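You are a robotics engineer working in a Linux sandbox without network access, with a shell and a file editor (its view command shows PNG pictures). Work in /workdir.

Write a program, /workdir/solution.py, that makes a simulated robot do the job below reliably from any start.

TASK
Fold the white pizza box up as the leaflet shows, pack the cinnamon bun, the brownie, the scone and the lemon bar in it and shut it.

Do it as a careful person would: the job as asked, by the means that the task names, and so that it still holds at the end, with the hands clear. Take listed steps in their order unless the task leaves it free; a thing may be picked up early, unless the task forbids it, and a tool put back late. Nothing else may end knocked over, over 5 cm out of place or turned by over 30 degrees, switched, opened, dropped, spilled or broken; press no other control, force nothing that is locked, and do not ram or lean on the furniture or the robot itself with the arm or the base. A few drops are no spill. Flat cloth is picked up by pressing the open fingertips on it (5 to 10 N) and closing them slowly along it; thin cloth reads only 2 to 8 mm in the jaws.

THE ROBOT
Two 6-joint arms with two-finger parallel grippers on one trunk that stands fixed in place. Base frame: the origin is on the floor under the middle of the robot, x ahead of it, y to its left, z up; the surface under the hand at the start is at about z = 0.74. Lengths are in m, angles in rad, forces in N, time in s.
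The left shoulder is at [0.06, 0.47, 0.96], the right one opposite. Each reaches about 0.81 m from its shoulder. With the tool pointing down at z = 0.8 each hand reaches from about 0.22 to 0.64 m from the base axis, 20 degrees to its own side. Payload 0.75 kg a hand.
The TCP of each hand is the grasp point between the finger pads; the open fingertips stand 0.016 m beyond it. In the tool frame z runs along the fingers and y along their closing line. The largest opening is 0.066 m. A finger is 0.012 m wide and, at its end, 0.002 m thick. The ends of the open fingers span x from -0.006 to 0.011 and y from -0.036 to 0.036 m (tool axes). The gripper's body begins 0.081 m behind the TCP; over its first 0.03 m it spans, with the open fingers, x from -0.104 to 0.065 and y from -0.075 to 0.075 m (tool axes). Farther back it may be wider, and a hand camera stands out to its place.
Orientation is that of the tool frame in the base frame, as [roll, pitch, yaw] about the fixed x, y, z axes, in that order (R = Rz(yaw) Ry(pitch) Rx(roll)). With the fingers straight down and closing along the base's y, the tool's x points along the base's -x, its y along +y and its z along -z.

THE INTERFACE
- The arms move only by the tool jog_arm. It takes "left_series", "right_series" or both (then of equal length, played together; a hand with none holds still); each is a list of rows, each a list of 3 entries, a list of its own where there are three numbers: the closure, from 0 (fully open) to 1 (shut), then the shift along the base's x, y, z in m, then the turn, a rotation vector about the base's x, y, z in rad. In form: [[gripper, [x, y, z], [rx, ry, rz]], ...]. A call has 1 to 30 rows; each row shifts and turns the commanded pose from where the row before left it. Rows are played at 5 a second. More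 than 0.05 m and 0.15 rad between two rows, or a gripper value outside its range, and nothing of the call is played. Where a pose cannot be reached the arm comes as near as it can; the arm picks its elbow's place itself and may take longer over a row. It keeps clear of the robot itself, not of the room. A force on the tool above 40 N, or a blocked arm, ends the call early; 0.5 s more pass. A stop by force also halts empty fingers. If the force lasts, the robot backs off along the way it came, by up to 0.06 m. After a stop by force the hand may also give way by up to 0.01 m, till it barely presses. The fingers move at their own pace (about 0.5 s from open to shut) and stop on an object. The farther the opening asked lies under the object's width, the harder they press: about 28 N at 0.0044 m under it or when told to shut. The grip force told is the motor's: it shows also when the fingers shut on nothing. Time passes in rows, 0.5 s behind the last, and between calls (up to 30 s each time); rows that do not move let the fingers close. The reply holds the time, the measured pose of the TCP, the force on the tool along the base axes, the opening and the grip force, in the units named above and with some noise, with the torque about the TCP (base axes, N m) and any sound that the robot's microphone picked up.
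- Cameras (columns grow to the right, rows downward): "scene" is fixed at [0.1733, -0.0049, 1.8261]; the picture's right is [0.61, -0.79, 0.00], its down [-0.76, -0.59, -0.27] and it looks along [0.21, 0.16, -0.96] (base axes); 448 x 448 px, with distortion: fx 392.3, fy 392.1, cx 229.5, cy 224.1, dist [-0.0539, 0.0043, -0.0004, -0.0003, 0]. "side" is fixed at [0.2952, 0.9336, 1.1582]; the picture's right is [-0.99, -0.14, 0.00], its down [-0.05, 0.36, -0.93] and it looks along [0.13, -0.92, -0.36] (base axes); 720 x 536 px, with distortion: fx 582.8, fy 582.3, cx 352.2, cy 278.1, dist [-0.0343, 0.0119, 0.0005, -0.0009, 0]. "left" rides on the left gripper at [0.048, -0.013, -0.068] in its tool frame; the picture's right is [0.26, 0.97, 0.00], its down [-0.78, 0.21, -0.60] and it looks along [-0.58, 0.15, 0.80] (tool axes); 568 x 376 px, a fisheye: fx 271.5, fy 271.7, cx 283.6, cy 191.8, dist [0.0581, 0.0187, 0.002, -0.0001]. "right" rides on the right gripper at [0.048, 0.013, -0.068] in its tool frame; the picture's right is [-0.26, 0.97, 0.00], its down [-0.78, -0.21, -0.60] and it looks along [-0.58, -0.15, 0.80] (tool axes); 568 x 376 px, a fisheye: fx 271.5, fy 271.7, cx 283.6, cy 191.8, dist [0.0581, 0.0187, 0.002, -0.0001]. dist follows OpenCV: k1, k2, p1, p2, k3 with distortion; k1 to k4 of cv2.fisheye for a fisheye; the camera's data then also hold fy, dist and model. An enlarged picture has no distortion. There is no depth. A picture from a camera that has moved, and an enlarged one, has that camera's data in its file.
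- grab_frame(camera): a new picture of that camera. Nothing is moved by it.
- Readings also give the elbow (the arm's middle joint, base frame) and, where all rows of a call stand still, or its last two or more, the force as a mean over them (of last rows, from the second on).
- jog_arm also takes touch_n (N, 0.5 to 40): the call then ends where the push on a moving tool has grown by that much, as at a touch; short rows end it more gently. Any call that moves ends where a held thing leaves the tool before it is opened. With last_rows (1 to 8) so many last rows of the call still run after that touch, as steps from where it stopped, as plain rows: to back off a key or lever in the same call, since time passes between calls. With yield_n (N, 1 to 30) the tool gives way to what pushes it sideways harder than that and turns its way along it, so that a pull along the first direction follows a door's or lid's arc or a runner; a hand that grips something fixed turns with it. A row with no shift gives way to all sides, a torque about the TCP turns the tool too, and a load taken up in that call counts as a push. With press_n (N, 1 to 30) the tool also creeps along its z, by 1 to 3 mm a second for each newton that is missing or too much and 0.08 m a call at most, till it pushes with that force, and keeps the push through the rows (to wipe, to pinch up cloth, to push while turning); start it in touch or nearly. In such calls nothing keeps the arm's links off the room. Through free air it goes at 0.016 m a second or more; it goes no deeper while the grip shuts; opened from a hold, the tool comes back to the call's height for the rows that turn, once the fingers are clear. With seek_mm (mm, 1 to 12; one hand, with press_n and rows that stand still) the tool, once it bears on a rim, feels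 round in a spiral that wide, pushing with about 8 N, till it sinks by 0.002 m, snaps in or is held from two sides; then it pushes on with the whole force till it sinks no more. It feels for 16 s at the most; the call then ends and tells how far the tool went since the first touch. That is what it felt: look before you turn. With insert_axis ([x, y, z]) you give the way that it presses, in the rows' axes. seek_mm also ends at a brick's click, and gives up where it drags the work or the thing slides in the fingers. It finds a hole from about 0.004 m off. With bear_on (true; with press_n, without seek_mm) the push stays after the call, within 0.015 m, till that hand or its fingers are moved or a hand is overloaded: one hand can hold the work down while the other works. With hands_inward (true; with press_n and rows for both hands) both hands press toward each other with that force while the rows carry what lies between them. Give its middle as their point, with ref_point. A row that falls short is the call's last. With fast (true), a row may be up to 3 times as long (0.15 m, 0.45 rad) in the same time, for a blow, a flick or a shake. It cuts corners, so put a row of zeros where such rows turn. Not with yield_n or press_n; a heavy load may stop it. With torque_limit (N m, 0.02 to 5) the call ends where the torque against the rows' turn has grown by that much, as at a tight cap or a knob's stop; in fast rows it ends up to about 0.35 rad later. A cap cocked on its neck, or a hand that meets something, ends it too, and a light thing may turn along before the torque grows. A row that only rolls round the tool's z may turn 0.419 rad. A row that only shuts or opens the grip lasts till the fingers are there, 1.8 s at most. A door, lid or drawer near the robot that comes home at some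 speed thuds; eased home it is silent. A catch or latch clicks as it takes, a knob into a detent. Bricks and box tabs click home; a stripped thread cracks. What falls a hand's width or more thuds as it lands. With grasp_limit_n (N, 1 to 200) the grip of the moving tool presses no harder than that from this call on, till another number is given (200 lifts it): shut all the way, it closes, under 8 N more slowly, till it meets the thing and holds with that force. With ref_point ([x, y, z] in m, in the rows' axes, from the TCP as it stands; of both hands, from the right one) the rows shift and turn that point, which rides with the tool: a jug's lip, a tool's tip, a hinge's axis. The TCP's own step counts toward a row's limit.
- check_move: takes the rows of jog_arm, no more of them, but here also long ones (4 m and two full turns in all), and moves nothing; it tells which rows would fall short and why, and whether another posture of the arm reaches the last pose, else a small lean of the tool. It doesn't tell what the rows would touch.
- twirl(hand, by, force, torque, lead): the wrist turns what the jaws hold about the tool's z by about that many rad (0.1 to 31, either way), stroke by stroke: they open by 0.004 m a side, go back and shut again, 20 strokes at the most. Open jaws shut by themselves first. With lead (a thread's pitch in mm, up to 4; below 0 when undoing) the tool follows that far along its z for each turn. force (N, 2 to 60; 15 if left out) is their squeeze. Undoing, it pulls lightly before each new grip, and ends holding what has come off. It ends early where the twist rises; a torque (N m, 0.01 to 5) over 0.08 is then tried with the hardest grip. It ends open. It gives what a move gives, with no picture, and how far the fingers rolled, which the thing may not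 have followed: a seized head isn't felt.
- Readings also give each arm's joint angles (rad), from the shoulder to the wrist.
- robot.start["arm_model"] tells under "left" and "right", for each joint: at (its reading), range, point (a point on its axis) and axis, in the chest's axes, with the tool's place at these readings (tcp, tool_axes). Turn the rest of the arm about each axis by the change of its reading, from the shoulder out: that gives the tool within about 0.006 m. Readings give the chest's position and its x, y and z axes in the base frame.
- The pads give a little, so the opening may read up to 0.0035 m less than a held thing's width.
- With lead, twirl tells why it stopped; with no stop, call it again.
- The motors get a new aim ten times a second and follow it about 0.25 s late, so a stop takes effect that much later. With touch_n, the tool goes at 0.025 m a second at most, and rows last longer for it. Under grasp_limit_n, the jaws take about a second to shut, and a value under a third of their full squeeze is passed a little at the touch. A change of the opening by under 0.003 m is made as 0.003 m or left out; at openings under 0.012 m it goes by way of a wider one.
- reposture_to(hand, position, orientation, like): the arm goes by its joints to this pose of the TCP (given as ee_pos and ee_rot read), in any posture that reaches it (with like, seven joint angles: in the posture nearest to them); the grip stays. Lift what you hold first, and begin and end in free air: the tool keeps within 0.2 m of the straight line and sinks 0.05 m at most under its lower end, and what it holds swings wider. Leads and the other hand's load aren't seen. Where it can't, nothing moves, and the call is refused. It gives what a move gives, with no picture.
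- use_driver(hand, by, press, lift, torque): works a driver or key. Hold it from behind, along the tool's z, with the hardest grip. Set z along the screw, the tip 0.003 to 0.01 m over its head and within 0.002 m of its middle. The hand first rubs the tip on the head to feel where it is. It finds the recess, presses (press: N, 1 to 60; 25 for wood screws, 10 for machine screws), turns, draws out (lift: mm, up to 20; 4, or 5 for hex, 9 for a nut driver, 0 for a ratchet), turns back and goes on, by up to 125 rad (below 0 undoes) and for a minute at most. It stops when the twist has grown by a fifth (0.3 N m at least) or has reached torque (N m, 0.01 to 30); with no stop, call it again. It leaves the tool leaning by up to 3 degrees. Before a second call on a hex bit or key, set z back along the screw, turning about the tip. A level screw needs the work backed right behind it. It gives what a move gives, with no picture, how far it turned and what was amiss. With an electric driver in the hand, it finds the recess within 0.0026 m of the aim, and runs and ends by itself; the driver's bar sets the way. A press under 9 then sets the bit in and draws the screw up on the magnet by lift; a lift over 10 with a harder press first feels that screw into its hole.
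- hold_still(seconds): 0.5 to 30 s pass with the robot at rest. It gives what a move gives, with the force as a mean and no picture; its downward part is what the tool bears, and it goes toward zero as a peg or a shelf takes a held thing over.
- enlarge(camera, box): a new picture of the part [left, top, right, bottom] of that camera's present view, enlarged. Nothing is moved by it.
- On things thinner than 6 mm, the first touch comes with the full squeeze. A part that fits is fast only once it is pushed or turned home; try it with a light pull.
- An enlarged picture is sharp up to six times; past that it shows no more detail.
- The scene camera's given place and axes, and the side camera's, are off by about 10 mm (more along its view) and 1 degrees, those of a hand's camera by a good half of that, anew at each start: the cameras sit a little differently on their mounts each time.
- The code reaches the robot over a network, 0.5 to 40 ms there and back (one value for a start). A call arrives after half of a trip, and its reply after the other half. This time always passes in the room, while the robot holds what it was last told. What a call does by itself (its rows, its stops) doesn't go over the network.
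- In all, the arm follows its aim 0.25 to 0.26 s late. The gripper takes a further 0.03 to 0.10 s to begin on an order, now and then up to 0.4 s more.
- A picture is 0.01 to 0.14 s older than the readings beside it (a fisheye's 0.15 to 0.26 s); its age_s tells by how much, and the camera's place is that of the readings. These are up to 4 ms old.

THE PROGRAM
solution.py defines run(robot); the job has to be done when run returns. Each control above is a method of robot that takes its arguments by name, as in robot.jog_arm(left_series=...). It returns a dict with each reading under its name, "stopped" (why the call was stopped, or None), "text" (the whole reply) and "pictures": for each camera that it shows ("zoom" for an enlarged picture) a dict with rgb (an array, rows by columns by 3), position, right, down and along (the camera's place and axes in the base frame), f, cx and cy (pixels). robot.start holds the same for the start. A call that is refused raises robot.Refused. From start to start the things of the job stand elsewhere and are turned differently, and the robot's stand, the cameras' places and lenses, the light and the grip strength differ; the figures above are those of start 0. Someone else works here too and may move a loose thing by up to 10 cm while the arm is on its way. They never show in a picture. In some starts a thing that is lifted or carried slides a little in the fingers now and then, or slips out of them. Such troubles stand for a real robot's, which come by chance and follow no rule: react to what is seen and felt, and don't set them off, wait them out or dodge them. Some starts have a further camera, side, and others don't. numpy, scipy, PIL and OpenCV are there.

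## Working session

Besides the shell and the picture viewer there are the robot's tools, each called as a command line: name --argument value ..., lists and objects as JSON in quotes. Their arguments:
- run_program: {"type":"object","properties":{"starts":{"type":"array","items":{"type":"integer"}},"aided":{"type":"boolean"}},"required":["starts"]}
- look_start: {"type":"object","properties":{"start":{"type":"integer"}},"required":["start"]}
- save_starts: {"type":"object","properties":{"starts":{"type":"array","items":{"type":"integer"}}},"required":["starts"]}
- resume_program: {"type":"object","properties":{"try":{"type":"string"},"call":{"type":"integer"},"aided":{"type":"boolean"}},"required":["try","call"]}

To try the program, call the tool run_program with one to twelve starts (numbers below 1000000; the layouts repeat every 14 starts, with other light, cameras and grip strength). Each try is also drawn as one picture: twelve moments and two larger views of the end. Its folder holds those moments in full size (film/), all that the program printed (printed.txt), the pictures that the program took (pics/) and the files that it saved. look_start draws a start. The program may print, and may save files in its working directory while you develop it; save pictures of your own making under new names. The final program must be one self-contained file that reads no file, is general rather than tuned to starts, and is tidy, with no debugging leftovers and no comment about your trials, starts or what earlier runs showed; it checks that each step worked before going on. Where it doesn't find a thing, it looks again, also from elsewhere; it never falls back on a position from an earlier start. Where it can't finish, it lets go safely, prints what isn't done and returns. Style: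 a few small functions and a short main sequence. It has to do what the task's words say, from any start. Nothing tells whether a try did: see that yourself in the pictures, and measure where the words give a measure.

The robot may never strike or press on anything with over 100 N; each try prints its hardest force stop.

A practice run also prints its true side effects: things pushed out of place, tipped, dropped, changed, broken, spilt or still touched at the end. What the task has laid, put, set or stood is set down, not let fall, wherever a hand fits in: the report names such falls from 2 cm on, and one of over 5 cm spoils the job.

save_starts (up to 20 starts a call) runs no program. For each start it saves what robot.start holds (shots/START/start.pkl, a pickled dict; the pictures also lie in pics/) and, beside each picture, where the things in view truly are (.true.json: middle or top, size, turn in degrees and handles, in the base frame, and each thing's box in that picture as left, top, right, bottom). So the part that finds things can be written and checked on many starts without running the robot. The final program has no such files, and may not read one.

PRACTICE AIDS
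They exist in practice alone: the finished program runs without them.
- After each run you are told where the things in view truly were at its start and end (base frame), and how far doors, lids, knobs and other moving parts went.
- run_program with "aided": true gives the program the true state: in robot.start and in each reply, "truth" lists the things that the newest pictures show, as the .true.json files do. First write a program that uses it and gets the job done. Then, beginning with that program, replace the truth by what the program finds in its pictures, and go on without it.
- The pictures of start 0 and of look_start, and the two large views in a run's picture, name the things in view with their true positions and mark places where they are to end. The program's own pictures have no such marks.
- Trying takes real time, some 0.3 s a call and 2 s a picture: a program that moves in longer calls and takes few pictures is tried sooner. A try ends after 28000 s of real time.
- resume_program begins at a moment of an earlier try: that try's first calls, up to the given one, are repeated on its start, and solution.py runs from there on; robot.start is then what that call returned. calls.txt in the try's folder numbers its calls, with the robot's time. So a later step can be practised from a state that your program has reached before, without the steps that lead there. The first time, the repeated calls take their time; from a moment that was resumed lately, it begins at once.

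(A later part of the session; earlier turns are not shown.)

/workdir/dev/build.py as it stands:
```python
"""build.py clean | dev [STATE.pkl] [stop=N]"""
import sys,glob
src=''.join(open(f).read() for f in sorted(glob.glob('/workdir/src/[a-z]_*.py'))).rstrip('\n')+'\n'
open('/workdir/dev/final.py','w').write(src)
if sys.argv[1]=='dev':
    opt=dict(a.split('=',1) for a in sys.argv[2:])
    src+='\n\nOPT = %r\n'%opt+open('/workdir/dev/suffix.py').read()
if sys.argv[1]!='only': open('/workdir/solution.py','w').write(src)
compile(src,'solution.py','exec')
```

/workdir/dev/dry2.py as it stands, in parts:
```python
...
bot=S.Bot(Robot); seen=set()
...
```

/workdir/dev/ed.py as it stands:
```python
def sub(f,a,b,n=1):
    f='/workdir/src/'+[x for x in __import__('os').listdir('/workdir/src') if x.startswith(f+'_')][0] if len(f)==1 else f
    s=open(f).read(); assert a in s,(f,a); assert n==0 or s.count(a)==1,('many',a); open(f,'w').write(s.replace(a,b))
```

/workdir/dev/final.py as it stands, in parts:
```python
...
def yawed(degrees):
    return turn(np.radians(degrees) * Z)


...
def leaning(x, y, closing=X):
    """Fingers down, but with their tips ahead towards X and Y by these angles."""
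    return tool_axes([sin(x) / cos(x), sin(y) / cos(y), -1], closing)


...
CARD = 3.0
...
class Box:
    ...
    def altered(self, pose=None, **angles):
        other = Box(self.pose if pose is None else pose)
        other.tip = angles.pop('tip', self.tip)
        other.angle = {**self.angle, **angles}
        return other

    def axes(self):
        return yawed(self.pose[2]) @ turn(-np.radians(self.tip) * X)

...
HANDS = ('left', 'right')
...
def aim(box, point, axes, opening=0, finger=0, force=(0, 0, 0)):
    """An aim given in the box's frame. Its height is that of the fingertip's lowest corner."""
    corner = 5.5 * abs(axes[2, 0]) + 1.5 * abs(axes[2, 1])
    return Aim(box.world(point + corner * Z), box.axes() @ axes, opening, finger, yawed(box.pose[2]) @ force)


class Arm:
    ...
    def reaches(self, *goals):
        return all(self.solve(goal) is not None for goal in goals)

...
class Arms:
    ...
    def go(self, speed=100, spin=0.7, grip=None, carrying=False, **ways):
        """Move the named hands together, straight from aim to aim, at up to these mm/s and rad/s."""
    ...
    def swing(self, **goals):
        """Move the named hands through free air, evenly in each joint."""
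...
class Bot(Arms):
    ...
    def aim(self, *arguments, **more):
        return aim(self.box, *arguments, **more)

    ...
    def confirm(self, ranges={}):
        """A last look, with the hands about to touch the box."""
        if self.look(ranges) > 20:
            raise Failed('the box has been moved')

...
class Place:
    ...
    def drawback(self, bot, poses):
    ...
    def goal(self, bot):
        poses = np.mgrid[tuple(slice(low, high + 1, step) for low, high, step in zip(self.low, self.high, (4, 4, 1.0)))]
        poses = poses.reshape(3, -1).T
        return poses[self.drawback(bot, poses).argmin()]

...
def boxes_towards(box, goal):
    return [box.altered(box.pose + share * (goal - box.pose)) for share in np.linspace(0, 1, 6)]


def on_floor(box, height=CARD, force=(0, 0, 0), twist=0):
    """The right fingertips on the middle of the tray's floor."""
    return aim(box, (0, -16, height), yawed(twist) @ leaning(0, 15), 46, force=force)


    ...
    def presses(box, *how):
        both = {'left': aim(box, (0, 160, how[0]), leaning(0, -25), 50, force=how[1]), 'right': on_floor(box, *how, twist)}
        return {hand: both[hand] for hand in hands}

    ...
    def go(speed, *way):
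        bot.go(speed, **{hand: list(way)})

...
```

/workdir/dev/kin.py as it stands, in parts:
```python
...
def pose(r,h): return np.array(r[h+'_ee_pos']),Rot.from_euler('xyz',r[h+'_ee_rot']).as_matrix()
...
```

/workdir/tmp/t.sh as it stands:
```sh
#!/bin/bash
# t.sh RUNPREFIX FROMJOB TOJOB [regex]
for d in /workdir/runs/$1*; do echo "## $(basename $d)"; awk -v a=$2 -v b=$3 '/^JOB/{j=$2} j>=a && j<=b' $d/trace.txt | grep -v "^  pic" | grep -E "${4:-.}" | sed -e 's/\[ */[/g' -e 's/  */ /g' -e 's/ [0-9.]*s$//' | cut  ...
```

```bash
cd /workdir && ls runs | tail -12; tmp/t.sh 066 0 3 | head -150; cat dev/dry2.py
```

```text
063_start35
063_start39
063_start41
063_start42
063_start44
064_start35
064_start41
064_start42
065_start12
066_start22
066_start23
066_start26
## 066_start22
JOB 0 find the blank call 0
c1 2s reposture:546 | l e[-81 -264 77] F[-2 1 -2] o66.0
c2 4s reposture:546 | r e[-173 -232 71] F[-3 -1 -2] o66.0
 L2 [363. -121.4 -39.5] moved [-2. 3.6 0.5] mis 0.02 err [13. 2.6 -1.5]
 align True [268. 270. 80.2 0.1] [14.3 5.4 -5.7] [-0.3 0.6 -0.1]
JOB 1 slide the blank into reach call 4
c5 6s survey:787 | l e[-1 -1 2] F[0 1 4] o66.0 | r e[1 -2 0] F[-3 -2 -2] o66.0
c6 6s reposture:546 | l e[0 0 0] F[-1 0 -2] o66.0
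c7 7s reposture:546 | r e[0 0 -1] F[1 -1 -1] o66.0
 L3 [362.9 -121.3 -39.4] moved [-0.1 0.1 0. ] mis 0.01 err [12.9 2.7 -1.4]
 food cinnamon bun 0.53 [594.5 25. 750. ] 0 err [-2.5 0. ] yaw -32.0 tilt 0
 food lemon bar 0.37 [353. 40. 750.] 45 err [-292. -64.] yaw 53.0 tilt 0
 food brownie 0.93 [539. 73. 750.] 65 err [17. -1.] yaw -26.0 tilt 0
 food scone 0.92 [587. 149.5 750. ] 0 err [17. -2.5] yaw -12.0 tilt 0
 food brownie 0.90 [540. 72.5 750. ] 60 err [18. -1.5] yaw -26.0 tilt 0
 food cinnamon bun 0.93 [611.5 22.5 750. ] 0 err [14.5 -2.5] yaw -32.0 tilt 0
 food lemon bar 0.82 [662.5 100.5 750. ] 50 err [17.5 -3.5] yaw 53.0 tilt 0
 food brownie 0.94 [538. 72. 750.] 65 err [16. -2.] yaw -26.0 tilt 0
 food scone 0.98 [587.5 150. 750. ] 0 err [17.5 -2. ] yaw -12.0 tilt 0
c13 11s slide:874 | r e[-1 -1 0] F[0 5 -1] o45.9
 L8 [362.8 -121.3 -39.4] moved [-0.1 0. 0. ] mis 0.01 err [12.8 2.7 -1.4]
c15 13s slide:876 | r e[-2 -2 -1] F[-1 -2 -2] o45.9
c16 14s slide:878 | r e[-2 -5 2] F[1 8 -28] o45.9
c17 15s slide:878 | r e[-2 -4 1] F[0 -1 -10] o45.9
c18 17s slide:888 | r e[-3 1 0] F[3 1 -18] o45.6
c19 18s slide:889 | r e[0 2 0] F[1 1 4] o45.9
 L9 [391.2 -127.6 -17. ] moved [-8.8 0.4 -15. ] mis 0.43 err [6.2 -6.6 19. ]
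 L11 [397.7 -119. -37.4] moved [-2.3 -1. -0.4] mis 0.05 err [12.7 2. -1.4]
c23 22s slide:874 | r e[1 0 0] F[-2 -6 2] o45.9
 L12 [397.6 -119. -37.3] moved [-0.1 -0. 0. ] mis 0.01 err [12.6 2. -1.3]
c25 24s slide:876 | r e[0 -1 -1] F[1 -1 -2] o45.9
c26 25s slide:878 | r e[-1 -5 0] F[0 7 -22] o45.6
c27 27s slide:888 | r e[-3 -2 0] F[6 5 -5] o45.6
c28 28s slide:889 | r e[1 1 1] F[2 1 4] o45.9
 L13 [397.2 -127.6 -17. ] moved [-2.8 0.4 -15. ] mis 0.43 err [5.2 -6.6 17. ]
 L15 [405. -119.1 -35.3] moved [-0. -1.1 1.7] mis 0.05 err [13. 1.9 -1.3]
c32 32s slide:874 | r e[1 0 0] F[-2 -6 2] o45.9
 L16 [405. -119.1 -35.4] moved [0.1 -0. -0.1] mis 0.01 err [13. 1.9 -1.4]
c34 34s slide:876 | r e[0 0 0] F[-1 -1 -2] o45.9
c35 35s slide:878 | r e[-1 -4 0] F[0 7 -24] o45.9
c36 38s slide:888 | r e[-4 -1 1] F[4 2 -2] o45.9
c37 39s slide:889 | r e[0 1 0] F[1 1 2] o45.9
 L17 [396. -125.6 -17. ] moved [-4. 2.4 -15. ] mis 0.43 err [3. -5.6 17. ]
 L19 [406.4 -118.8 -35. ] moved [-3.6 -0.8 2. ] mis 0.05 err [13.4 1.2 -1. ]
c41 43s slide:874 | r e[1 -1 0] F[-2 -6 1] o45.9
 L20 [406.5 -118.7 -35. ] moved [0.1 0.1 0.1] mis 0.01 err [13.5 1.3 -1. ]
c43 44s slide:876 | r e[-1 -1 -1] F[0 -1 -2] o45.9
c44 46s slide:878 | r e[-1 -5 -1] F[1 6 -22] o45.9
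c45 47s slide:888 | r e[-3 0 2] F[5 4 -4] o45.9
c46 49s slide:889 | r e[-1 1 1] F[1 1 2] o45.9
 L21 [398.4 -123.4 -17. ] moved [-1.6 4.6 -15. ] mis 0.43 err [3.4 -4.4 17. ]
 L23 [407.3 -117.8 -34.6] moved [-2.7 0.2 2.4] mis 0.05 err [12.3 1.2 -0.6]
JOB 2 calibrate the arms call 49
c50 53s calibrate:751 | l e[0 1 -1] F[3 0 2] o66.0 | r e[-1 0 1] F[-2 -2 -2] o45.9
c51 54s reposture:546 | l e[0 1 -1] F[-2 -2 -2] o66.0
c52 54s reposture:546 | r e[-1 -1 -2] F[-1 0 -2] o45.9
 L24 [407.4 -118.1 -34.8] moved [0.2 -0.3 -0.1] mis 0.01 err [12.4 0.9 -0.8]
c54 59s calibrate:758 | l e[1 0 2] F[8 -2 -1] o66.0
c55 60s calibrate:759 | l e[1 0 2] F[9 -2 0] o66.0 | r e[0 0 0] F[-1 0 -1] o45.9
 L25 [403.3 -128.9 -37. ] moved [-4.1 -10.8 -2.3] mis 0.30 err [8.3 -9.9 -3. ]
 align True [62. 62. 23.5 0.1] [17.3 -8.6 -9.9] [0.1 0.6 0.2]
c57 62s calibrate:758 | l e[0 1 2] F[10 -1 1] o66.0
c58 63s calibrate:759 | l e[1 0 2] F[11 -1 0] o66.0 | r e[0 0 -1] F[0 -1 0] o45.9
 L26 [407.9 -137. -36.8] moved [0.5 -18.9 -2.1] mis 0.37 err [12.9 -18. -2.8]
 align True [144. 144. 66.1 0.1] [19.1 -20.8 -6.5] [1.4 1.7 -0.2]
c60 68s calibrate:762 | l e[0 -1 3] F[-4 -1 -2] o66.0
c61 68s reposture:546 | l e[-1 0 -1] F[0 -2 -2] o66.0
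 !! not yet
c62 69s calibrate:751 | l e[0 0 -2] F[2 0 3] o66.0 | r e[0 0 2] F[0 0 4] o45.9
c63 70s reposture:546 | l e[0 0 -2] F[-1 -2 -2] o66.0
c64 71s reposture:546 | r e[0 1 -1] F[1 0 -2] o45.9
 L27 [407.6 -117.8 -34.8] moved [0.2 0.3 0. ] mis 0.01 err [12.6 1.2 -0.8]
c66 75s calibrate:758 | l e[0 0 0] F[9 -3 0] o66.0
c67 76s calibrate:759 | l e[2 0 0] F[7 -2 0] o66.0 | r e[0 0 -1] F[-1 -1 -1] o45.9
 L28 [403.9 -132.1 -36.9] moved [-3.7 -14.4 -2.1] mis 0.29 err [8.9 -13.1 -2.9]
 align False [60. 61. 23.4 0.1] [17.7 -12. -10. ] [0.1 0.5 0.4]
c69 78s calibrate:758 | l e[1 0 2] F[10 -1 -1] o66.0
c70 79s calibrate:759 | l e[1 -1 2] F[10 0 0] o66.0 | r e[-1 -1 -1] F[0 0 -1] o45.9
 L29 [404.2 -140.8 -36.8] moved [-3.4 -23.1 -2. ] mis 0.38 err [9.2 -21.8 -2.8]
 align True [143. 144. 65.7 0.1] [15.7 -24.8 -6.3] [1.4 1.8 -0.2]
c72 84s calibrate:762 | l e[0 0 2] F[-3 1 -2] o66.0
c73 85s reposture:546 | l e[-1 0 0] F[0 -1 -2] o66.0
 !! not yet
c74 86s calibrate:751 | l e[0 1 1] F[3 1 3] o66.0 | r e[0 -2 2] F[1 0 2] o45.9
c75 86s reposture:546 | l e[-1 1 -1] F[0 -2 -2] o66.0
c76 87s reposture:546 | r e[-1 0 0] F[-1 -1 -2] o45.9
 L30 [407.7 -118.1 -34.8] moved [0. -0.4 -0. ] mis 0.01 err [12.7 0.9 -0.8]
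c78 91s calibrate:758 | l e[1 -1 2] F[8 -2 0] o66.0
c79 92s calibrate:759 | l e[2 -1 2] F[8 -2 -1] o66.0 | r e[0 0 -2] F[1 1 0] o45.9
 L31 [403.5 -129. -37. ] moved [-4.2 -10.9 -2.3] mis 0.29 err [8.5 -10. -3. ]
 align True [63. 63. 23.5 0.1] [17.9 -8.9 -9.9] [0.1 0.7 0.3]
c81 95s calibrate:758 | l e[1 1 2] F[10 -1 0] o66.0
c82 96s calibrate:759 | l e[1 -1 2] F[12 -1 1] o66.0 | r e[-1 0 -2] F[0 0 -2] o45.9
 L32 [408.3 -132.8 -36.7] moved [0.7 -14.6 -2. ] mis 0.33 err [13.3 -13.8 -2.7]
 align True [142. 144. 64.6 0.1] [19.1 -16.6 -6.4] [1.4 1.7 -0.2]
c84 100s calibrate:762 | l e[0 -1 1] F[-3 0 -2] o66.0
c85 101s reposture:546 | l e[-1 -1 -1] F[-1 1 -1] o66.0
 !! not yet
c86 103s let_go:1395 | r e[2 0 -2] F[1 2 4] o60.0
c87 104s let_go:1396 | r e[1 -1 1] F[-2 -1 -2] o60.0
c88 105s reposture:546 | r e[0 -1 -1] F[0 1 0] o60.0
c89 107s let_go:1395 | l e[2 1 -1] F[2 -1 4] o66.0
c90 108s let_go:1396 | l e[-2 -1 2] F[-3 -1 -2] o66.0
c91 109s reposture:546 | l e[-1 -1 -1] F[-1 2 -1] o66.0
## 066_start23
JOB 0 find the blank call 0
c1 2s reposture:546 | l e[-85 321 30] F[-1 2 -2] o65.9
c2 4s reposture:546 | r e[-80 -308 21] F[-3 0 -2] o65.9
 L2 [320.6 -200.5 -12.4] moved [0.6 4.5 -2.4] mis 0.01 err [-4.4 -17.5 0.6]
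 align True [286. 289. 103.7 0.1] [-7.6 -13.4 8.9] [0.7 -0.4 0. ]
JOB 1 slide the blank into reach call 4
c5 6s survey:787 | l e[-1 0 1] F[-1 1 -1] o65.9 | r e[-1 -2 1] F[0 -1 1] o65.9
c6 7s reposture:546 | l e[-1 1 0] F[0 -1 -2] o65.9
c7 8s reposture:546 | r e[0 -1 -1] F[0 0 -1] o65.9
 L3 [320.4 -200.3 -12.3] moved [-0.2 0.2 0. ] mis 0.01 err [-4.6 -17.3 0.7]
 food cinnamon bun 0.58 [558.5 38.5 750. ] 0 err [-17.5 -5.5] yaw -36.0 tilt 0
 food lemon bar 0.43 [258.5 217. 750. ] 60 err [-372.5 97. ] yaw 49.0 tilt 0
 food brownie 0.94 [497. 82. 750.] 60 err [-9. -16.] yaw -30.0 tilt 0
 food scone 0.98 [549.5 158.5 750. ] 0 err [-9.5 -14.5] yaw -16.0 tilt 0
 food brownie 0.90 [497.5 82.5 750. ] 60 err [-8.5 -15.5] yaw -30.0 tilt 0
 food cinnamon bun 0.93 [569. 29.5 750. ] 0 err [-7. -14.5] yaw -36.0 tilt 0
 food lemon bar 0.86 [621.5 106. 750. ] 50 err [-9.5 -14. ] yaw 49.0 tilt 0
 food brownie 0.94 [497. 82. 750.] 60 err [-9. -16.] yaw -30.0 tilt 0
 food scone 0.98 [549.5 158.5 750. ] 0 err [-9.5 -14.5] yaw -16.0 tilt 0
c13 13s slide:874 | l e[1 -4 1] F[5 -6 0] o49.9 | r e[-1 -4 -5] F[-1 0 -2] o46.0
 L8 [320.1 -200.7 -12.4] moved [-0.3 -0.4 -0.1] mis 0.06 err [-4.9 -17.7 0.6]
c15 15s slide:876 | l e[-1 0 -1] F[-1 1 -1] o49.9 | r e[-2 -3 -3] F[-1 0 -2] o46.0
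c16 16s slide:878 | l e[-2 2 -1] F[5 -5 -20] o48.4 | r e[-3 -6 0] F[5 11 -30] o44.5
c17 19s slide:888 | l e[1 2 0] F[-7 5 -7] o51.1 | r e[-2 -3 -1] F[2 4 -20] o45.6
c18 20s slide:889 | l e[1 -2 3] F[-1 0 3] o49.9 | r e[3 1 1] F[0 1 3] o46.0
 L9 [391.4 -144.9 -6.8] moved [-8.6 -0.9 -3.8] mis 0.03 err [-5.6 -16.9 0.2]
c20 22s slide:874 | l e[-1 -2 1] F[5 -5 0] o49.9 | r e[1 -1 0] F[-5 -4 2] o46.0
 L10 [391.1 -145.1 -6.7] moved [-0.3 -0.2 0.1] mis 0.04 err [-5.9 -17.1 0.3]
c22 25s slide:876 | l e[0 1 -1] F[-1 0 -2] o49.9 | r e[-2 -2 -2] F[0 -1 -2] o46.0
c23 26s slide:878 | l e[-2 2 1] F[7 -7 -20] o48.8 | r e[-4 -4 0] F[3 7 -24] o44.9
c24 28s slide:888 | l e[8 5 0] F[-5 0 -13] o50.3 | r e[-1 -2 0] F[0 1 -18] o45.6
c25 29s slide:889 | l e[-1 -3 2] F[0 -1 3] o49.9 | r e[3 0 2] F[-1 0 2] o46.0
 L11 [401.7 -141.5 -5.6] moved [1.7 2.5 -2.6] mis 0.05 err [-5.3 -16.5 0.4]
c27 31s slide:874 | l e[1 -2 2] F[5 -3 -1] o49.9 | r e[3 0 3] F[-1 2 2] o46.0
 L12 [401.8 -141.7 -5.6] moved [0.1 -0.2 0. ] mis 0.05 err [-5.2 -16.7 0.4]
c29 33s slide:876 | l e[-1 1 -1] F[-1 0 -2] o49.9 | r e[-2 -5 -3] F[-1 0 -2] o46.0
c30 34s slide:878 | l e[-2 3 0] F[4 -5 -18] o48.8 | r e[-3 -6 0] F[5 6 -23] o44.5
c31 36s slide:888 | l e[5 4 0] F[-4 3 -7] o50.7 | r e[-2 -4 1] F[5 5 -6] o45.6
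c32 37s slide:889 | l e[3 2 1] F[0 0 3] o49.9 | r e[2 0 2] F[0 1 3] o46.0
 L13 [401.6 -141.7 -5.4] moved [1.6 2.3 -2.4] mis 0.05 err [-5.4 -16.7 0.6]
c34 39s slide:874 | l e[0 0 2] F[7 -4 -1] o49.9 | r e[3 1 3] F[-3 -2 3] o46.0
 L14 [401.4 -141.5 -5.4] moved [-0.2 0.2 -0. ] mis 0.05 err [-5.6 -16.5 0.6]
c36 41s slide:876 | l e[-1 2 0] F[1 0 -2] o49.9 | r e[-2 -2 -1] F[-1 -1 -1] o46.0
c37 42s slide:878 | l e[-3 4 0] F[6 -6 -20] o48.4 | r e[-4 -5 0] F[4 7 -24] o44.9
import sys,pickle,glob; sys.path.append('/workdir/dev')
import numpy as np, cv2, final as S, clear as C
from scipy.spatial import cKDTree
np.set_printoptions(linewidth=220,suppress=True,precision=1)
N=int(sys.argv[1]); verbose=len(sys.argv)>2
start=pickle.load(open(f'/workdir/shots/{N}/start.pkl','rb')); park=pickle.load(open(glob.glob(f'/workdir/runs/056_start{14+N}/parked.pkl')[0],'rb')) if N<12 else None
class Robot:
    class Refused(Exception): pass
    start=start
W={}; rows=[0]; Q={'left':[],'right':[]}
def parts(a,q=None,op=None):
    q=a.wanted if q is None else q; p,R=a.tool(q); return C.parts(a.name,p/1000,R,(a.aim.opening if op is None else op)/1000,q)
def call(s,control,**k):
    if control=='reposture_to': s.arms[k['hand']].joints=np.delete(k['like'],2)*s.arms[k['hand']].signs
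    if control=='hold_still': rows[0]+=5*k['seconds']
    if control=='jog_arm':
        rows[0]+=len(k.get('left_series') or k['right_series'])+3
        for a in s.arms.values(): a.joints=a.wanted; a.opening=max(a.aim.opening,W['w'][1]-4 if W.get('food') else 8.5)
    return dict(stopped=None,text='')
S.Arms.call=call
_play=S.Arms.play
def play(s,steps,grip=None,carrying=False):
    now={h:(a.wanted,a.aim) for h,a in s.arms.items()}
    for k,st in enumerate(steps):
        for h,(q,g) in st.items():
            if np.abs(q-now[h][0]).max()>0.5: print('   JUMP',h,now[h][0],q)
        now.update(st); A={h:parts(s.arms[h],q,g.opening) for h,(q,g) in now.items()}
        line=sys._getframe(1)
        while line.f_code.co_name in('go','swing','rise','step_aside'): line=line.f_back
        for h in st:
            d,n=C.static(A[h]); W[h[0]]=min(W.get(h[0],(9,'')),(d,n+':%d'%line.f_lineno)); Q[h].append(now[h][0])
            for a,P in A[h].items():
                for n,d in things(P*1000): W[n]=min(W.get(n,(9,'')),(d/1000,'%s:%s/%s:%d'%(h[0],a,n,line.f_lineno)))
            if sys._getframe(1).f_code.co_name=='swing':
                for name,(R,t) in s.box.frames().items():
                    poly=S.PANELS[name][3].astype('f4')
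                    for a,P in A[h].items():
                        L=(s.box.local(P*1000)-t)@R; dz=np.abs(L[:,2]-1.5)-1.5; m=(dz<15)&(L[:,:2]>poly.min(0)-15).all(1)&(L[:,:2]<poly.max(0)+15).all(1)
                        if m.any():
                            dp=np.array([-cv2.pointPolygonTest(poly,(float(x),float(y)),True) for x,y in L[m,:2]]); key='sw%s%d'%(h[0],line.f_lineno)
                            W[key]=min(W.get(key,(9,'')),(np.hypot(np.maximum(dp,0),np.maximum(dz[m],0)).min()/1000,key+':'+a+'/'+name))
        if k%2==0 and np.linalg.norm(s.left.tool(now['left'][0])[0]-s.right.tool(now['right'][0])[0])<400:
            d,n=C.handhand(A['left'],A['right']); W['hh']=min(W.get('hh',(9,'')),(d,n+':%d'%line.f_lineno))
    _play(s,steps,grip)
    for b in S.boxes_towards(last[0],s.box.pose) if last else []:
        P=np.concatenate([s.box.altered(b.pose).world(np.c_[(o+np.linspace(0,1,20)[:,None,None]*(np.roll(o,-1,0)-o)).reshape(-1,2),np.zeros(20*len(o))]@R.T+t) for name,(R,t) in s.box.frames().items() for o in [S.PANELS[name][3]]])
        for n,d in things(P): W['c'+n]=min(W.get('c'+n,(9,'')),(d/1000+0.01,'card/%s(-10)'%n))
    last[:]=[s.box.altered()]
last=[]
LEAF={8:((774,-278),(412,-489)),9:((612,-199),(396,-559)),10:((619,-273),(312,-560)),12:((645,-135),(485,-529))}
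def things(P):
    out=[]
    if N in LEAF:
        a,b=np.array(LEAF[N],float); u=np.r_[S.unit(b-a),0]; n=np.array([-u[1],u[0],0]); up=n*.454+S.Z*.891; L=(P-[*a,740])@np.c_[u,up,np.cross(u,up)]
        sg=np.sign(np.cross(u,up)@-n); off=np.hypot(np.maximum(np.abs(L[:,0]-210)-210,0),np.maximum(L[:,1]-297,0)); out.append(('leaflet',np.where(off>0,np.hypot(off,L[:,2]),sg*L[:,2]).min()))
    for n,t in T.items():
        if 'pizza' in n or 'leaflet' in n or n in placed or n==W.get('food',(0,0,0))[-1]: continue
        L=np.abs((P-1000*np.array(t['centre']))@S.yawed(t['yaw']))-500*np.array(t['size']); L[:,2]=P[:,2]-1000*t['centre'][2]-500*t['size'][2]
        out.append((n[:5],np.where(L.max(1)<0,L.max(1),np.linalg.norm(np.maximum(L,0),axis=1)).min()))
    return out
S.Arms.play=play
def look(s,ranges={},slack=20,**e): s.box=s.box.altered(**e); return 0
S.Bot.look=look
def scene_view(s,centre=None,size=0): return S.View(park['scene'] if centre is None else park['food'])
S.Bot.scene_view=scene_view
T={t['name']:t for t in __import__('json').load(open(f'/workdir/shots/{N}/pics/000_scene.true.json'))} if park is None else {t['name']:t for t in park['truth']}
def find_blank(bot):
    for h,a in bot.arms.items(): bot.reposture(h,a.aside())
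    B=T['white pizza box']; bot.box=S.Box([B['centre'][0]*1000,B['centre'][1]*1000,S.wrap(B['yaw']-180)])
    if park:
        v=S.View(park['blank']); bot.box=S.fit_box(S.Plan(v,bot.box.world([0,-70,0]),310,1.5),bot.box,{}); v.align(bot.box,(6,3,2)); bot.scene.eye,bot.scene.axes=v.eye,v.axes
        tp=np.array([B['centre'][0]*1000,B['centre'][1]*1000,S.wrap(B['yaw']-180)]); o=bot.box.world([0,0,0]); R=S.yawed(tp[2]-bot.box.pose[2]); bot.scene.eye=np.r_[tp[:2],740]+R@(bot.scene.eye-o); bot.scene.axes=R@bot.scene.axes; bot.box=S.Box(tp)
    bot.first_border=bot.box.world(S.BORDER)
    return True
def calibrate(bot):
    for hand,arm in bot.arms.items():
        p=start['pictures'][hand]; v=S.View(p); a0=S.Arm(hand,start); t,R=a0.tool(a0.joints); e,Ax=R.T@(v.eye-t),R.T@v.axes; out=[]
        for point,lx,ly,cl in S.SHOTS[hand]:
            g=bot.aim(point,S.leaning(lx,ly,S.yawed(cl)@S.X),66)
            if not arm.reaches(g): out.append('-'); continue
            bot.swing(**{hand:g}); v.eye,v.axes=g.tcp()+g.axes@e,g.axes@Ax; px=v.project(bot.box.world(S.BORDER))
            m=(px>5).all(1)&(px<[563,300]).all(1); n=S.BORDER_NORMALS[m]; out.append('%d/%d'%(m.sum(),np.linalg.eigvalsh(n.T@n)[1]))
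        bot.step_aside(hand); print('  ',hand,*out)
    return True
placed={}
def locate(bot,p):
    t=T[p.name]; return placed.get(p.name,np.r_[np.array(t['centre'][:2])*1000,750]),t['yaw']
def pack(bot,p):
    f,y=locate(bot,p); n=[0]; W['food']=(9,p.name)
    def loc(b,p_,*areas):
        n[0]+=1; return (f,y) if n[0]==1 else (b.box.world([*p.spot,3]),0)
    S.locate=loc; S.Bot.hand_view=lambda s,h:(None,None); S.find_pastry=lambda *a:(1,f,y); h=S.choose_hold(bot,p,f,y); W['w']=(9,h[2]); print('   hold',p.name,'lean %.0f'%np.degrees(np.arccos(-h[0][2,2])),h[2]); ok=S.pack(bot,p); placed[p.name]=f; return ok
S.find_pastries=lambda bot:{p.name:(1,*locate(bot,p)) for p in S.PASTRIES}
_survey=S.survey
def survey(bot):
    if bot.map is None:
        _survey(bot); plan,room,ft=bot.map; im=np.clip(plan.take(plan.view.rgb)[...,::-1],0,255).astype('u1').copy(); im[np.abs(room)<5]=(0,0,255); im[np.abs(ft)<5]=(0,255,255)
        for pl,col in ((S.FLAT_PLACE,(255,0,0)),(S.FRONT_PLACE,(0,160,0)),(S.LID_PLACE,(0,0,0)),(S.PACKING_PLACE,(255,0,255)),(S.SHUTTING_PLACE,(255,255,0))):
            b=S.Box(pl.goal(bot)); print('   place',b.pose,pl.drawback(bot,b.pose[None]),end=''); cv2.polylines(im,[plan.project(b.world(np.c_[pl.outline,np.zeros(len(pl.outline))])).astype('i4')],True,col)
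        print()
        cv2.imwrite(f'/workdir/tmp/room{N}.png',np.ascontiguousarray(im.transpose(1,0,2)[::-1,::-1][40:290]))
    else: bot.step_aside(*S.HANDS)
    return True
S.survey=survey
bot=S.Bot(Robot); seen=set()
for what,step,*args in S.JOB:
    step={'find_blank':find_blank,'calibrate':calibrate,'pack':pack}.get(step.__name__,step); W.clear(); r0=rows[0]
    for q in Q.values(): q.clear()
    try: ok=step(bot,*args)
    except S.Failed as e:
        import traceback; tb=traceback.extract_tb(e.__traceback__); ok='FAILED %s @%s'%(e,[(f.name,f.lineno) for f in tb[1:3]])
    bad=[ '%d:%s'%(v[0]*1000,v[1]) for k,v in W.items() if v[0]<(0.012 if k[:2]=='sw' else 0.015)]
    bad=[b for b in bad if b not in seen]; seen.update(bad)
    if verbose or ok is not True and ok is not np.True_ or bad: print('%-26s'%what[:26],ok,bot.box.pose,'%ds'%((rows[0]-r0)/5),*bad,*(['%s el%.2f p%.2f r%.1f..%.1f'%(h[0],np.array(q)[:,2].min(),np.array(q)[:,4].min(),np.array(q)[:,5].min(),np.array(q)[:,5].max()) for h,q in Q.items() if q] if verbose else []))
    if isinstance(ok,str) and not verbose: break
print('total',rows[0]/5)
```

```bash
cd /workdir && cat dev/ed.py && python3 - <<'EOF'
import sys; sys.path.append('dev')
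from ed import sub
sub('f', """        now, best = self.drawback(bot, np.array([bot.box.pose, self.goal(bot)]))
        return now < best + 3
""", """        goal = self.goal(bot)
        now, best = self.drawback(bot, np.array([bot.box.pose, goal]))
        return now < best + 3 or np.linalg.norm((bot.box.pose - goal) * (1, 1, 2)) < 6
""")
sub('f', """    def presses(box, *how):
        both = {'left': aim(box, (0, 160, how[0]), leaning(0, -25), 50, force=how[1]), 'right': on_floor(box, *how, twist)}
        return {hand: both[hand] for hand in hands}

    hands, free, down, twist = HANDS, np.zeros(3), -10 * Z, max(0, -15 - bot.box.pose[2])
    if not bot.left.reaches(*[presses(box, height, free)['left'] for box in boxes_towards(bot.box, goal) for height in (-10, 100)]):
        hands = ('right',)
    bot.swing(**presses(bot.box, 90, free))
    bot.confirm()
    bot.go(**presses(bot.box, 15, free))
    for _ in range(5):
        bot.go(60, **presses(bot.box, CARD, down))
""", """    def presses(box, height, force=(0, 0, 0)):
        both = {'left': aim(box, (0, 160, height), yawed(twist) @ leaning(0, -25), 50, force=force),
                'right': on_floor(box, height, force, twist)}
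        return {hand: both[hand] for hand in hands}

    hands, twist = HANDS, max(0, -15 - bot.box.pose[2])
    if not bot.left.reaches(*[presses(box, height)['left'] for box in boxes_towards(bot.box, goal) for height in (-10, 100)]):
        hands = ('right',)
    bot.swing(**presses(bot.box, 90))
    bot.confirm()
    bot.go(**presses(bot.box, 15))
    for _ in range(5):
        bot.go(60, **presses(bot.box, CARD, -10 * Z))
""")
sub('f', """    pull = np.r_[(goal - bot.box.pose)[:2], 0]
    pull = 5 * pull / max(np.linalg.norm(pull), 10)
    way = [presses(box, CARD, down + pull @ box.axes()) for box in boxes_towards(bot.box, goal)]
    bot.box = bot.box.altered(goal)
    bot.go(60, **{hand: [step[hand] for step in way + [presses(bot.box, CARD, down)]] for hand in hands})
""", """    steps = [presses(box, CARD, -10 * Z) for box in boxes_towards(bot.box, goal)]
    bot.box = bot.box.altered(goal)
    bot.go(60, **{hand: against_friction([step[hand] for step in steps]) for hand in hands})
""")
sub('f', """def slide(bot, goal):
""", """def against_friction(way):
    \"\"\"The way with the pull added that sliding along it takes.\"\"\"
    travel = way[-1].point - way[0].point
    pull = 5 * travel / max(np.linalg.norm(travel), 6)
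    return [replace(goal, force=goal.force + pull) for goal in way] + way[-1:]


def slide(bot, goal):
""")
EOF
python3 dev/build.py only; python3 dev/dry2.py 8; python3 dev/dry2.py 10 v | head -20
```

```text
def sub(f,a,b,n=1):
    f='/workdir/src/'+[x for x in __import__('os').listdir('/workdir/src') if x.startswith(f+'_')][0] if len(f)==1 else f
    s=open(f).read(); assert a in s,(f,a); assert n==0 or s.count(a)==1,('many',a); open(f,'w').write(s.replace(a,b))
   place [ 400. -140.   -4.] [6.4]   place [ 376. -103.    1.] [7.5]   place [393. -70. -12.] [0.9]   place [386.  16.   0.] [0.1]   place [386. -16.  -1.] [1.1]
slide the blank into reach True [ 400. -140.   -4.] 11s 13:l:f+/brown:895 13:card/leaflet(-10)
   left 326/119 208/61 151/49 268/83 290/83 243/95 150/56 241/102 144/49 144/21
   right 157/25 148/23 206/59 161/52 - 160/24 147/48 264/104 252/104 212/53
fold the near side wall    True [ 400. -140.   -4.] 32s 2:rail/platform:987
fold the near back ear     True [ 384. -144.   -6.] 35s 8:rail/platform:1024
fold the far front ear     True [ 376. -103.    1.] 41s 6:l:f+/brown:1024
fold the near front ear    True [ 376. -103.    1.] 33s 7:rail/platform:1024
raise the front wall       True [ 376. -103.    1.] 36s 12:f-/fish:1071
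roll the front wall over   True [ 376. -103.    1.] 41s 13:f-/fish:1085
raise the back wall        True [393. -70. -12.] 39s 14:r:d405/leaflet:1169
turn the flap in           True [393. -70. -12.] 23s 0:swr1219:f+/flap
   JUMP right [ 0.6  0.4  2.1 -0.8  0.3 -0.2] [ 0.6  0.4  2.2 -1.5  0.3  0.4]
   hold cinnamon bun lean 35 54
pack the cinnamon bun      True [386.  16.   0.] 30s 13:l:fish/brown:1334
   hold lemon bar lean 30 56
   hold brownie lean 15 48
   hold scone lean 15 49
total 752.4
find the blank             True [ 370. -252.  -65.] 0s
   place [428. -88.  -4.] [41.4]   place [416. -43.  -5.] [55.9]   place [ 369. -102.  -13.] [88.6]   place [366. -36.   0.] [66.6]   place [366. -88.   6.] [57.1]
slide the blank into reach True [428. -88.  -4.] 11s 10:card/leaflet(-10) -13:card/cinna(-10) -7:card/brown(-10) 1:card/scone(-10) -8:card/lemon(-10) l el2.20 p1.51 r1.4..1.4 r el1.22 p0.38 r1.3..2.1
   left 324/117 206/61 150/49 267/82 289/83 240/94 149/56 242/102 144/49 144/21
   right 158/25 148/23 205/58 160/51 142/63 161/24 146/48 264/104 252/104 212/54
calibrate the arms         True [428. -88.  -4.] 77s -3:card/brown(-10) l el1.10 p0.80 r-1.7..2.0 r el0.94 p0.49 r-3.0..2.6
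place the blank            True [428. -88.  -4.] 10s -11:l:f+/scone:887 l el1.40 p0.73 r1.2..1.4 r el1.50 p0.71 r1.7..2.2
fold the near side wall    True [428. -88.  -4.] 32s -4:l:f+/cinna:935 -8:l:f-/brown:935 2:l:fish/scone:935 l el1.02 p0.76 r1.2..1.4 r el1.52 p0.56 r1.7..2.8
fold the far side wall     True [428. -80.  -7.] 53s 0:r:f+/cinna:960 -8:l:f+/brown:987 -15:l:f+/scone:895 -10:card/brown(-10) l el0.90 p0.61 r1.0..1.9 r el0.68 p0.70 r0.6..2.3
fold the far back ear      True [428. -80.  -7.] 34s 9:l:f+/cinna:1022 1:l:f-/brown:1022 13:l:fish/scone:1022 -14:card/cinna(-10) 4:card/scone(-10) l el1.11 p0.75 r1.3..1.5 r el1.20 p0.80 r1.7..2.3
fold the near back ear     True [428. -80.  -7.] 34s l el1.11 p0.75 r1.3..1.5 r el1.69 p0.49 r1.7..2.5
fold the far front ear     True [416. -43.  -5.] 42s 0:l:f+/cinna:1033 -10:l:f-/brown:1036 -23:l:f+/scone:1026 2:l:f+/lemon:1036 -12:card/scone(-10) l el0.86 p0.69 r1.2..1.5 r el1.39 p0.70 r1.7..2.3
fold the near front ear    True [416. -43.  -5.] 33s 4:l:f+/brown:1026 -1:card/cinna(-10) 13:card/brown(-10) l el1.50 p0.46 r1.3..1.7 r el1.39 p0.75 r1.7..2.3
raise the front wall       True [416. -43.  -5.] 36s -3:l:f+/scone:1060 12:f-/fish:1071 -13:card/scone(-10) l el1.33 p0.66 r-0.5..1.6 r el1.32 p0.61 r1.7..2.7
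roll the front wall over   True [416. -43.  -5.] 41s 1:l:f-/brown:1095 13:f-/fish:1085 -8:card/brown(-10) l el0.97 p0.54 r-1.0..1.4 r el1.42 p0.59 r1.7..2.3
raise the back wall        True [ 369. -102.  -13.] 38s -9:r:d405/leaflet:1169 -1:l:f-/brown:1122 -11:card/brown(-10) 14:fish/platform:1169 l el1.00 p0.67 r-1.0..1.3 r el1.96 p0.79 r-1.3..1.7
turn the far wing in       True [ 369. -102.  -13.] 20s l el1.16 p0.87 r-0.8..-0.8 r el1.58 p0.63 r1.7..2.6
turn the near wing in      True [ 369. -102.  -13.] 34s l el1.26 p0.63 r-0.8..-0.7 r el2.03 p0.68 r-0.8..1.7
turn the flap in           True [ 369. -102.  -13.] 23s 0:swr1219:f+/flap l el1.00 p0.72 r-0.9..-0.8 r el2.12 p0.41 r0.1..1.7
crease the far wing        True [417. -30.  -6.] 31s 8:l:f-/brown:1142 -2:card/cinna(-10) l el1.00 p0.92 r-0.9..-0.9 r el1.49 p0.43 r-1.0..1.7
```

```bash
cd /workdir && python3 dev/build.py dev
```

```text
(no output)
```

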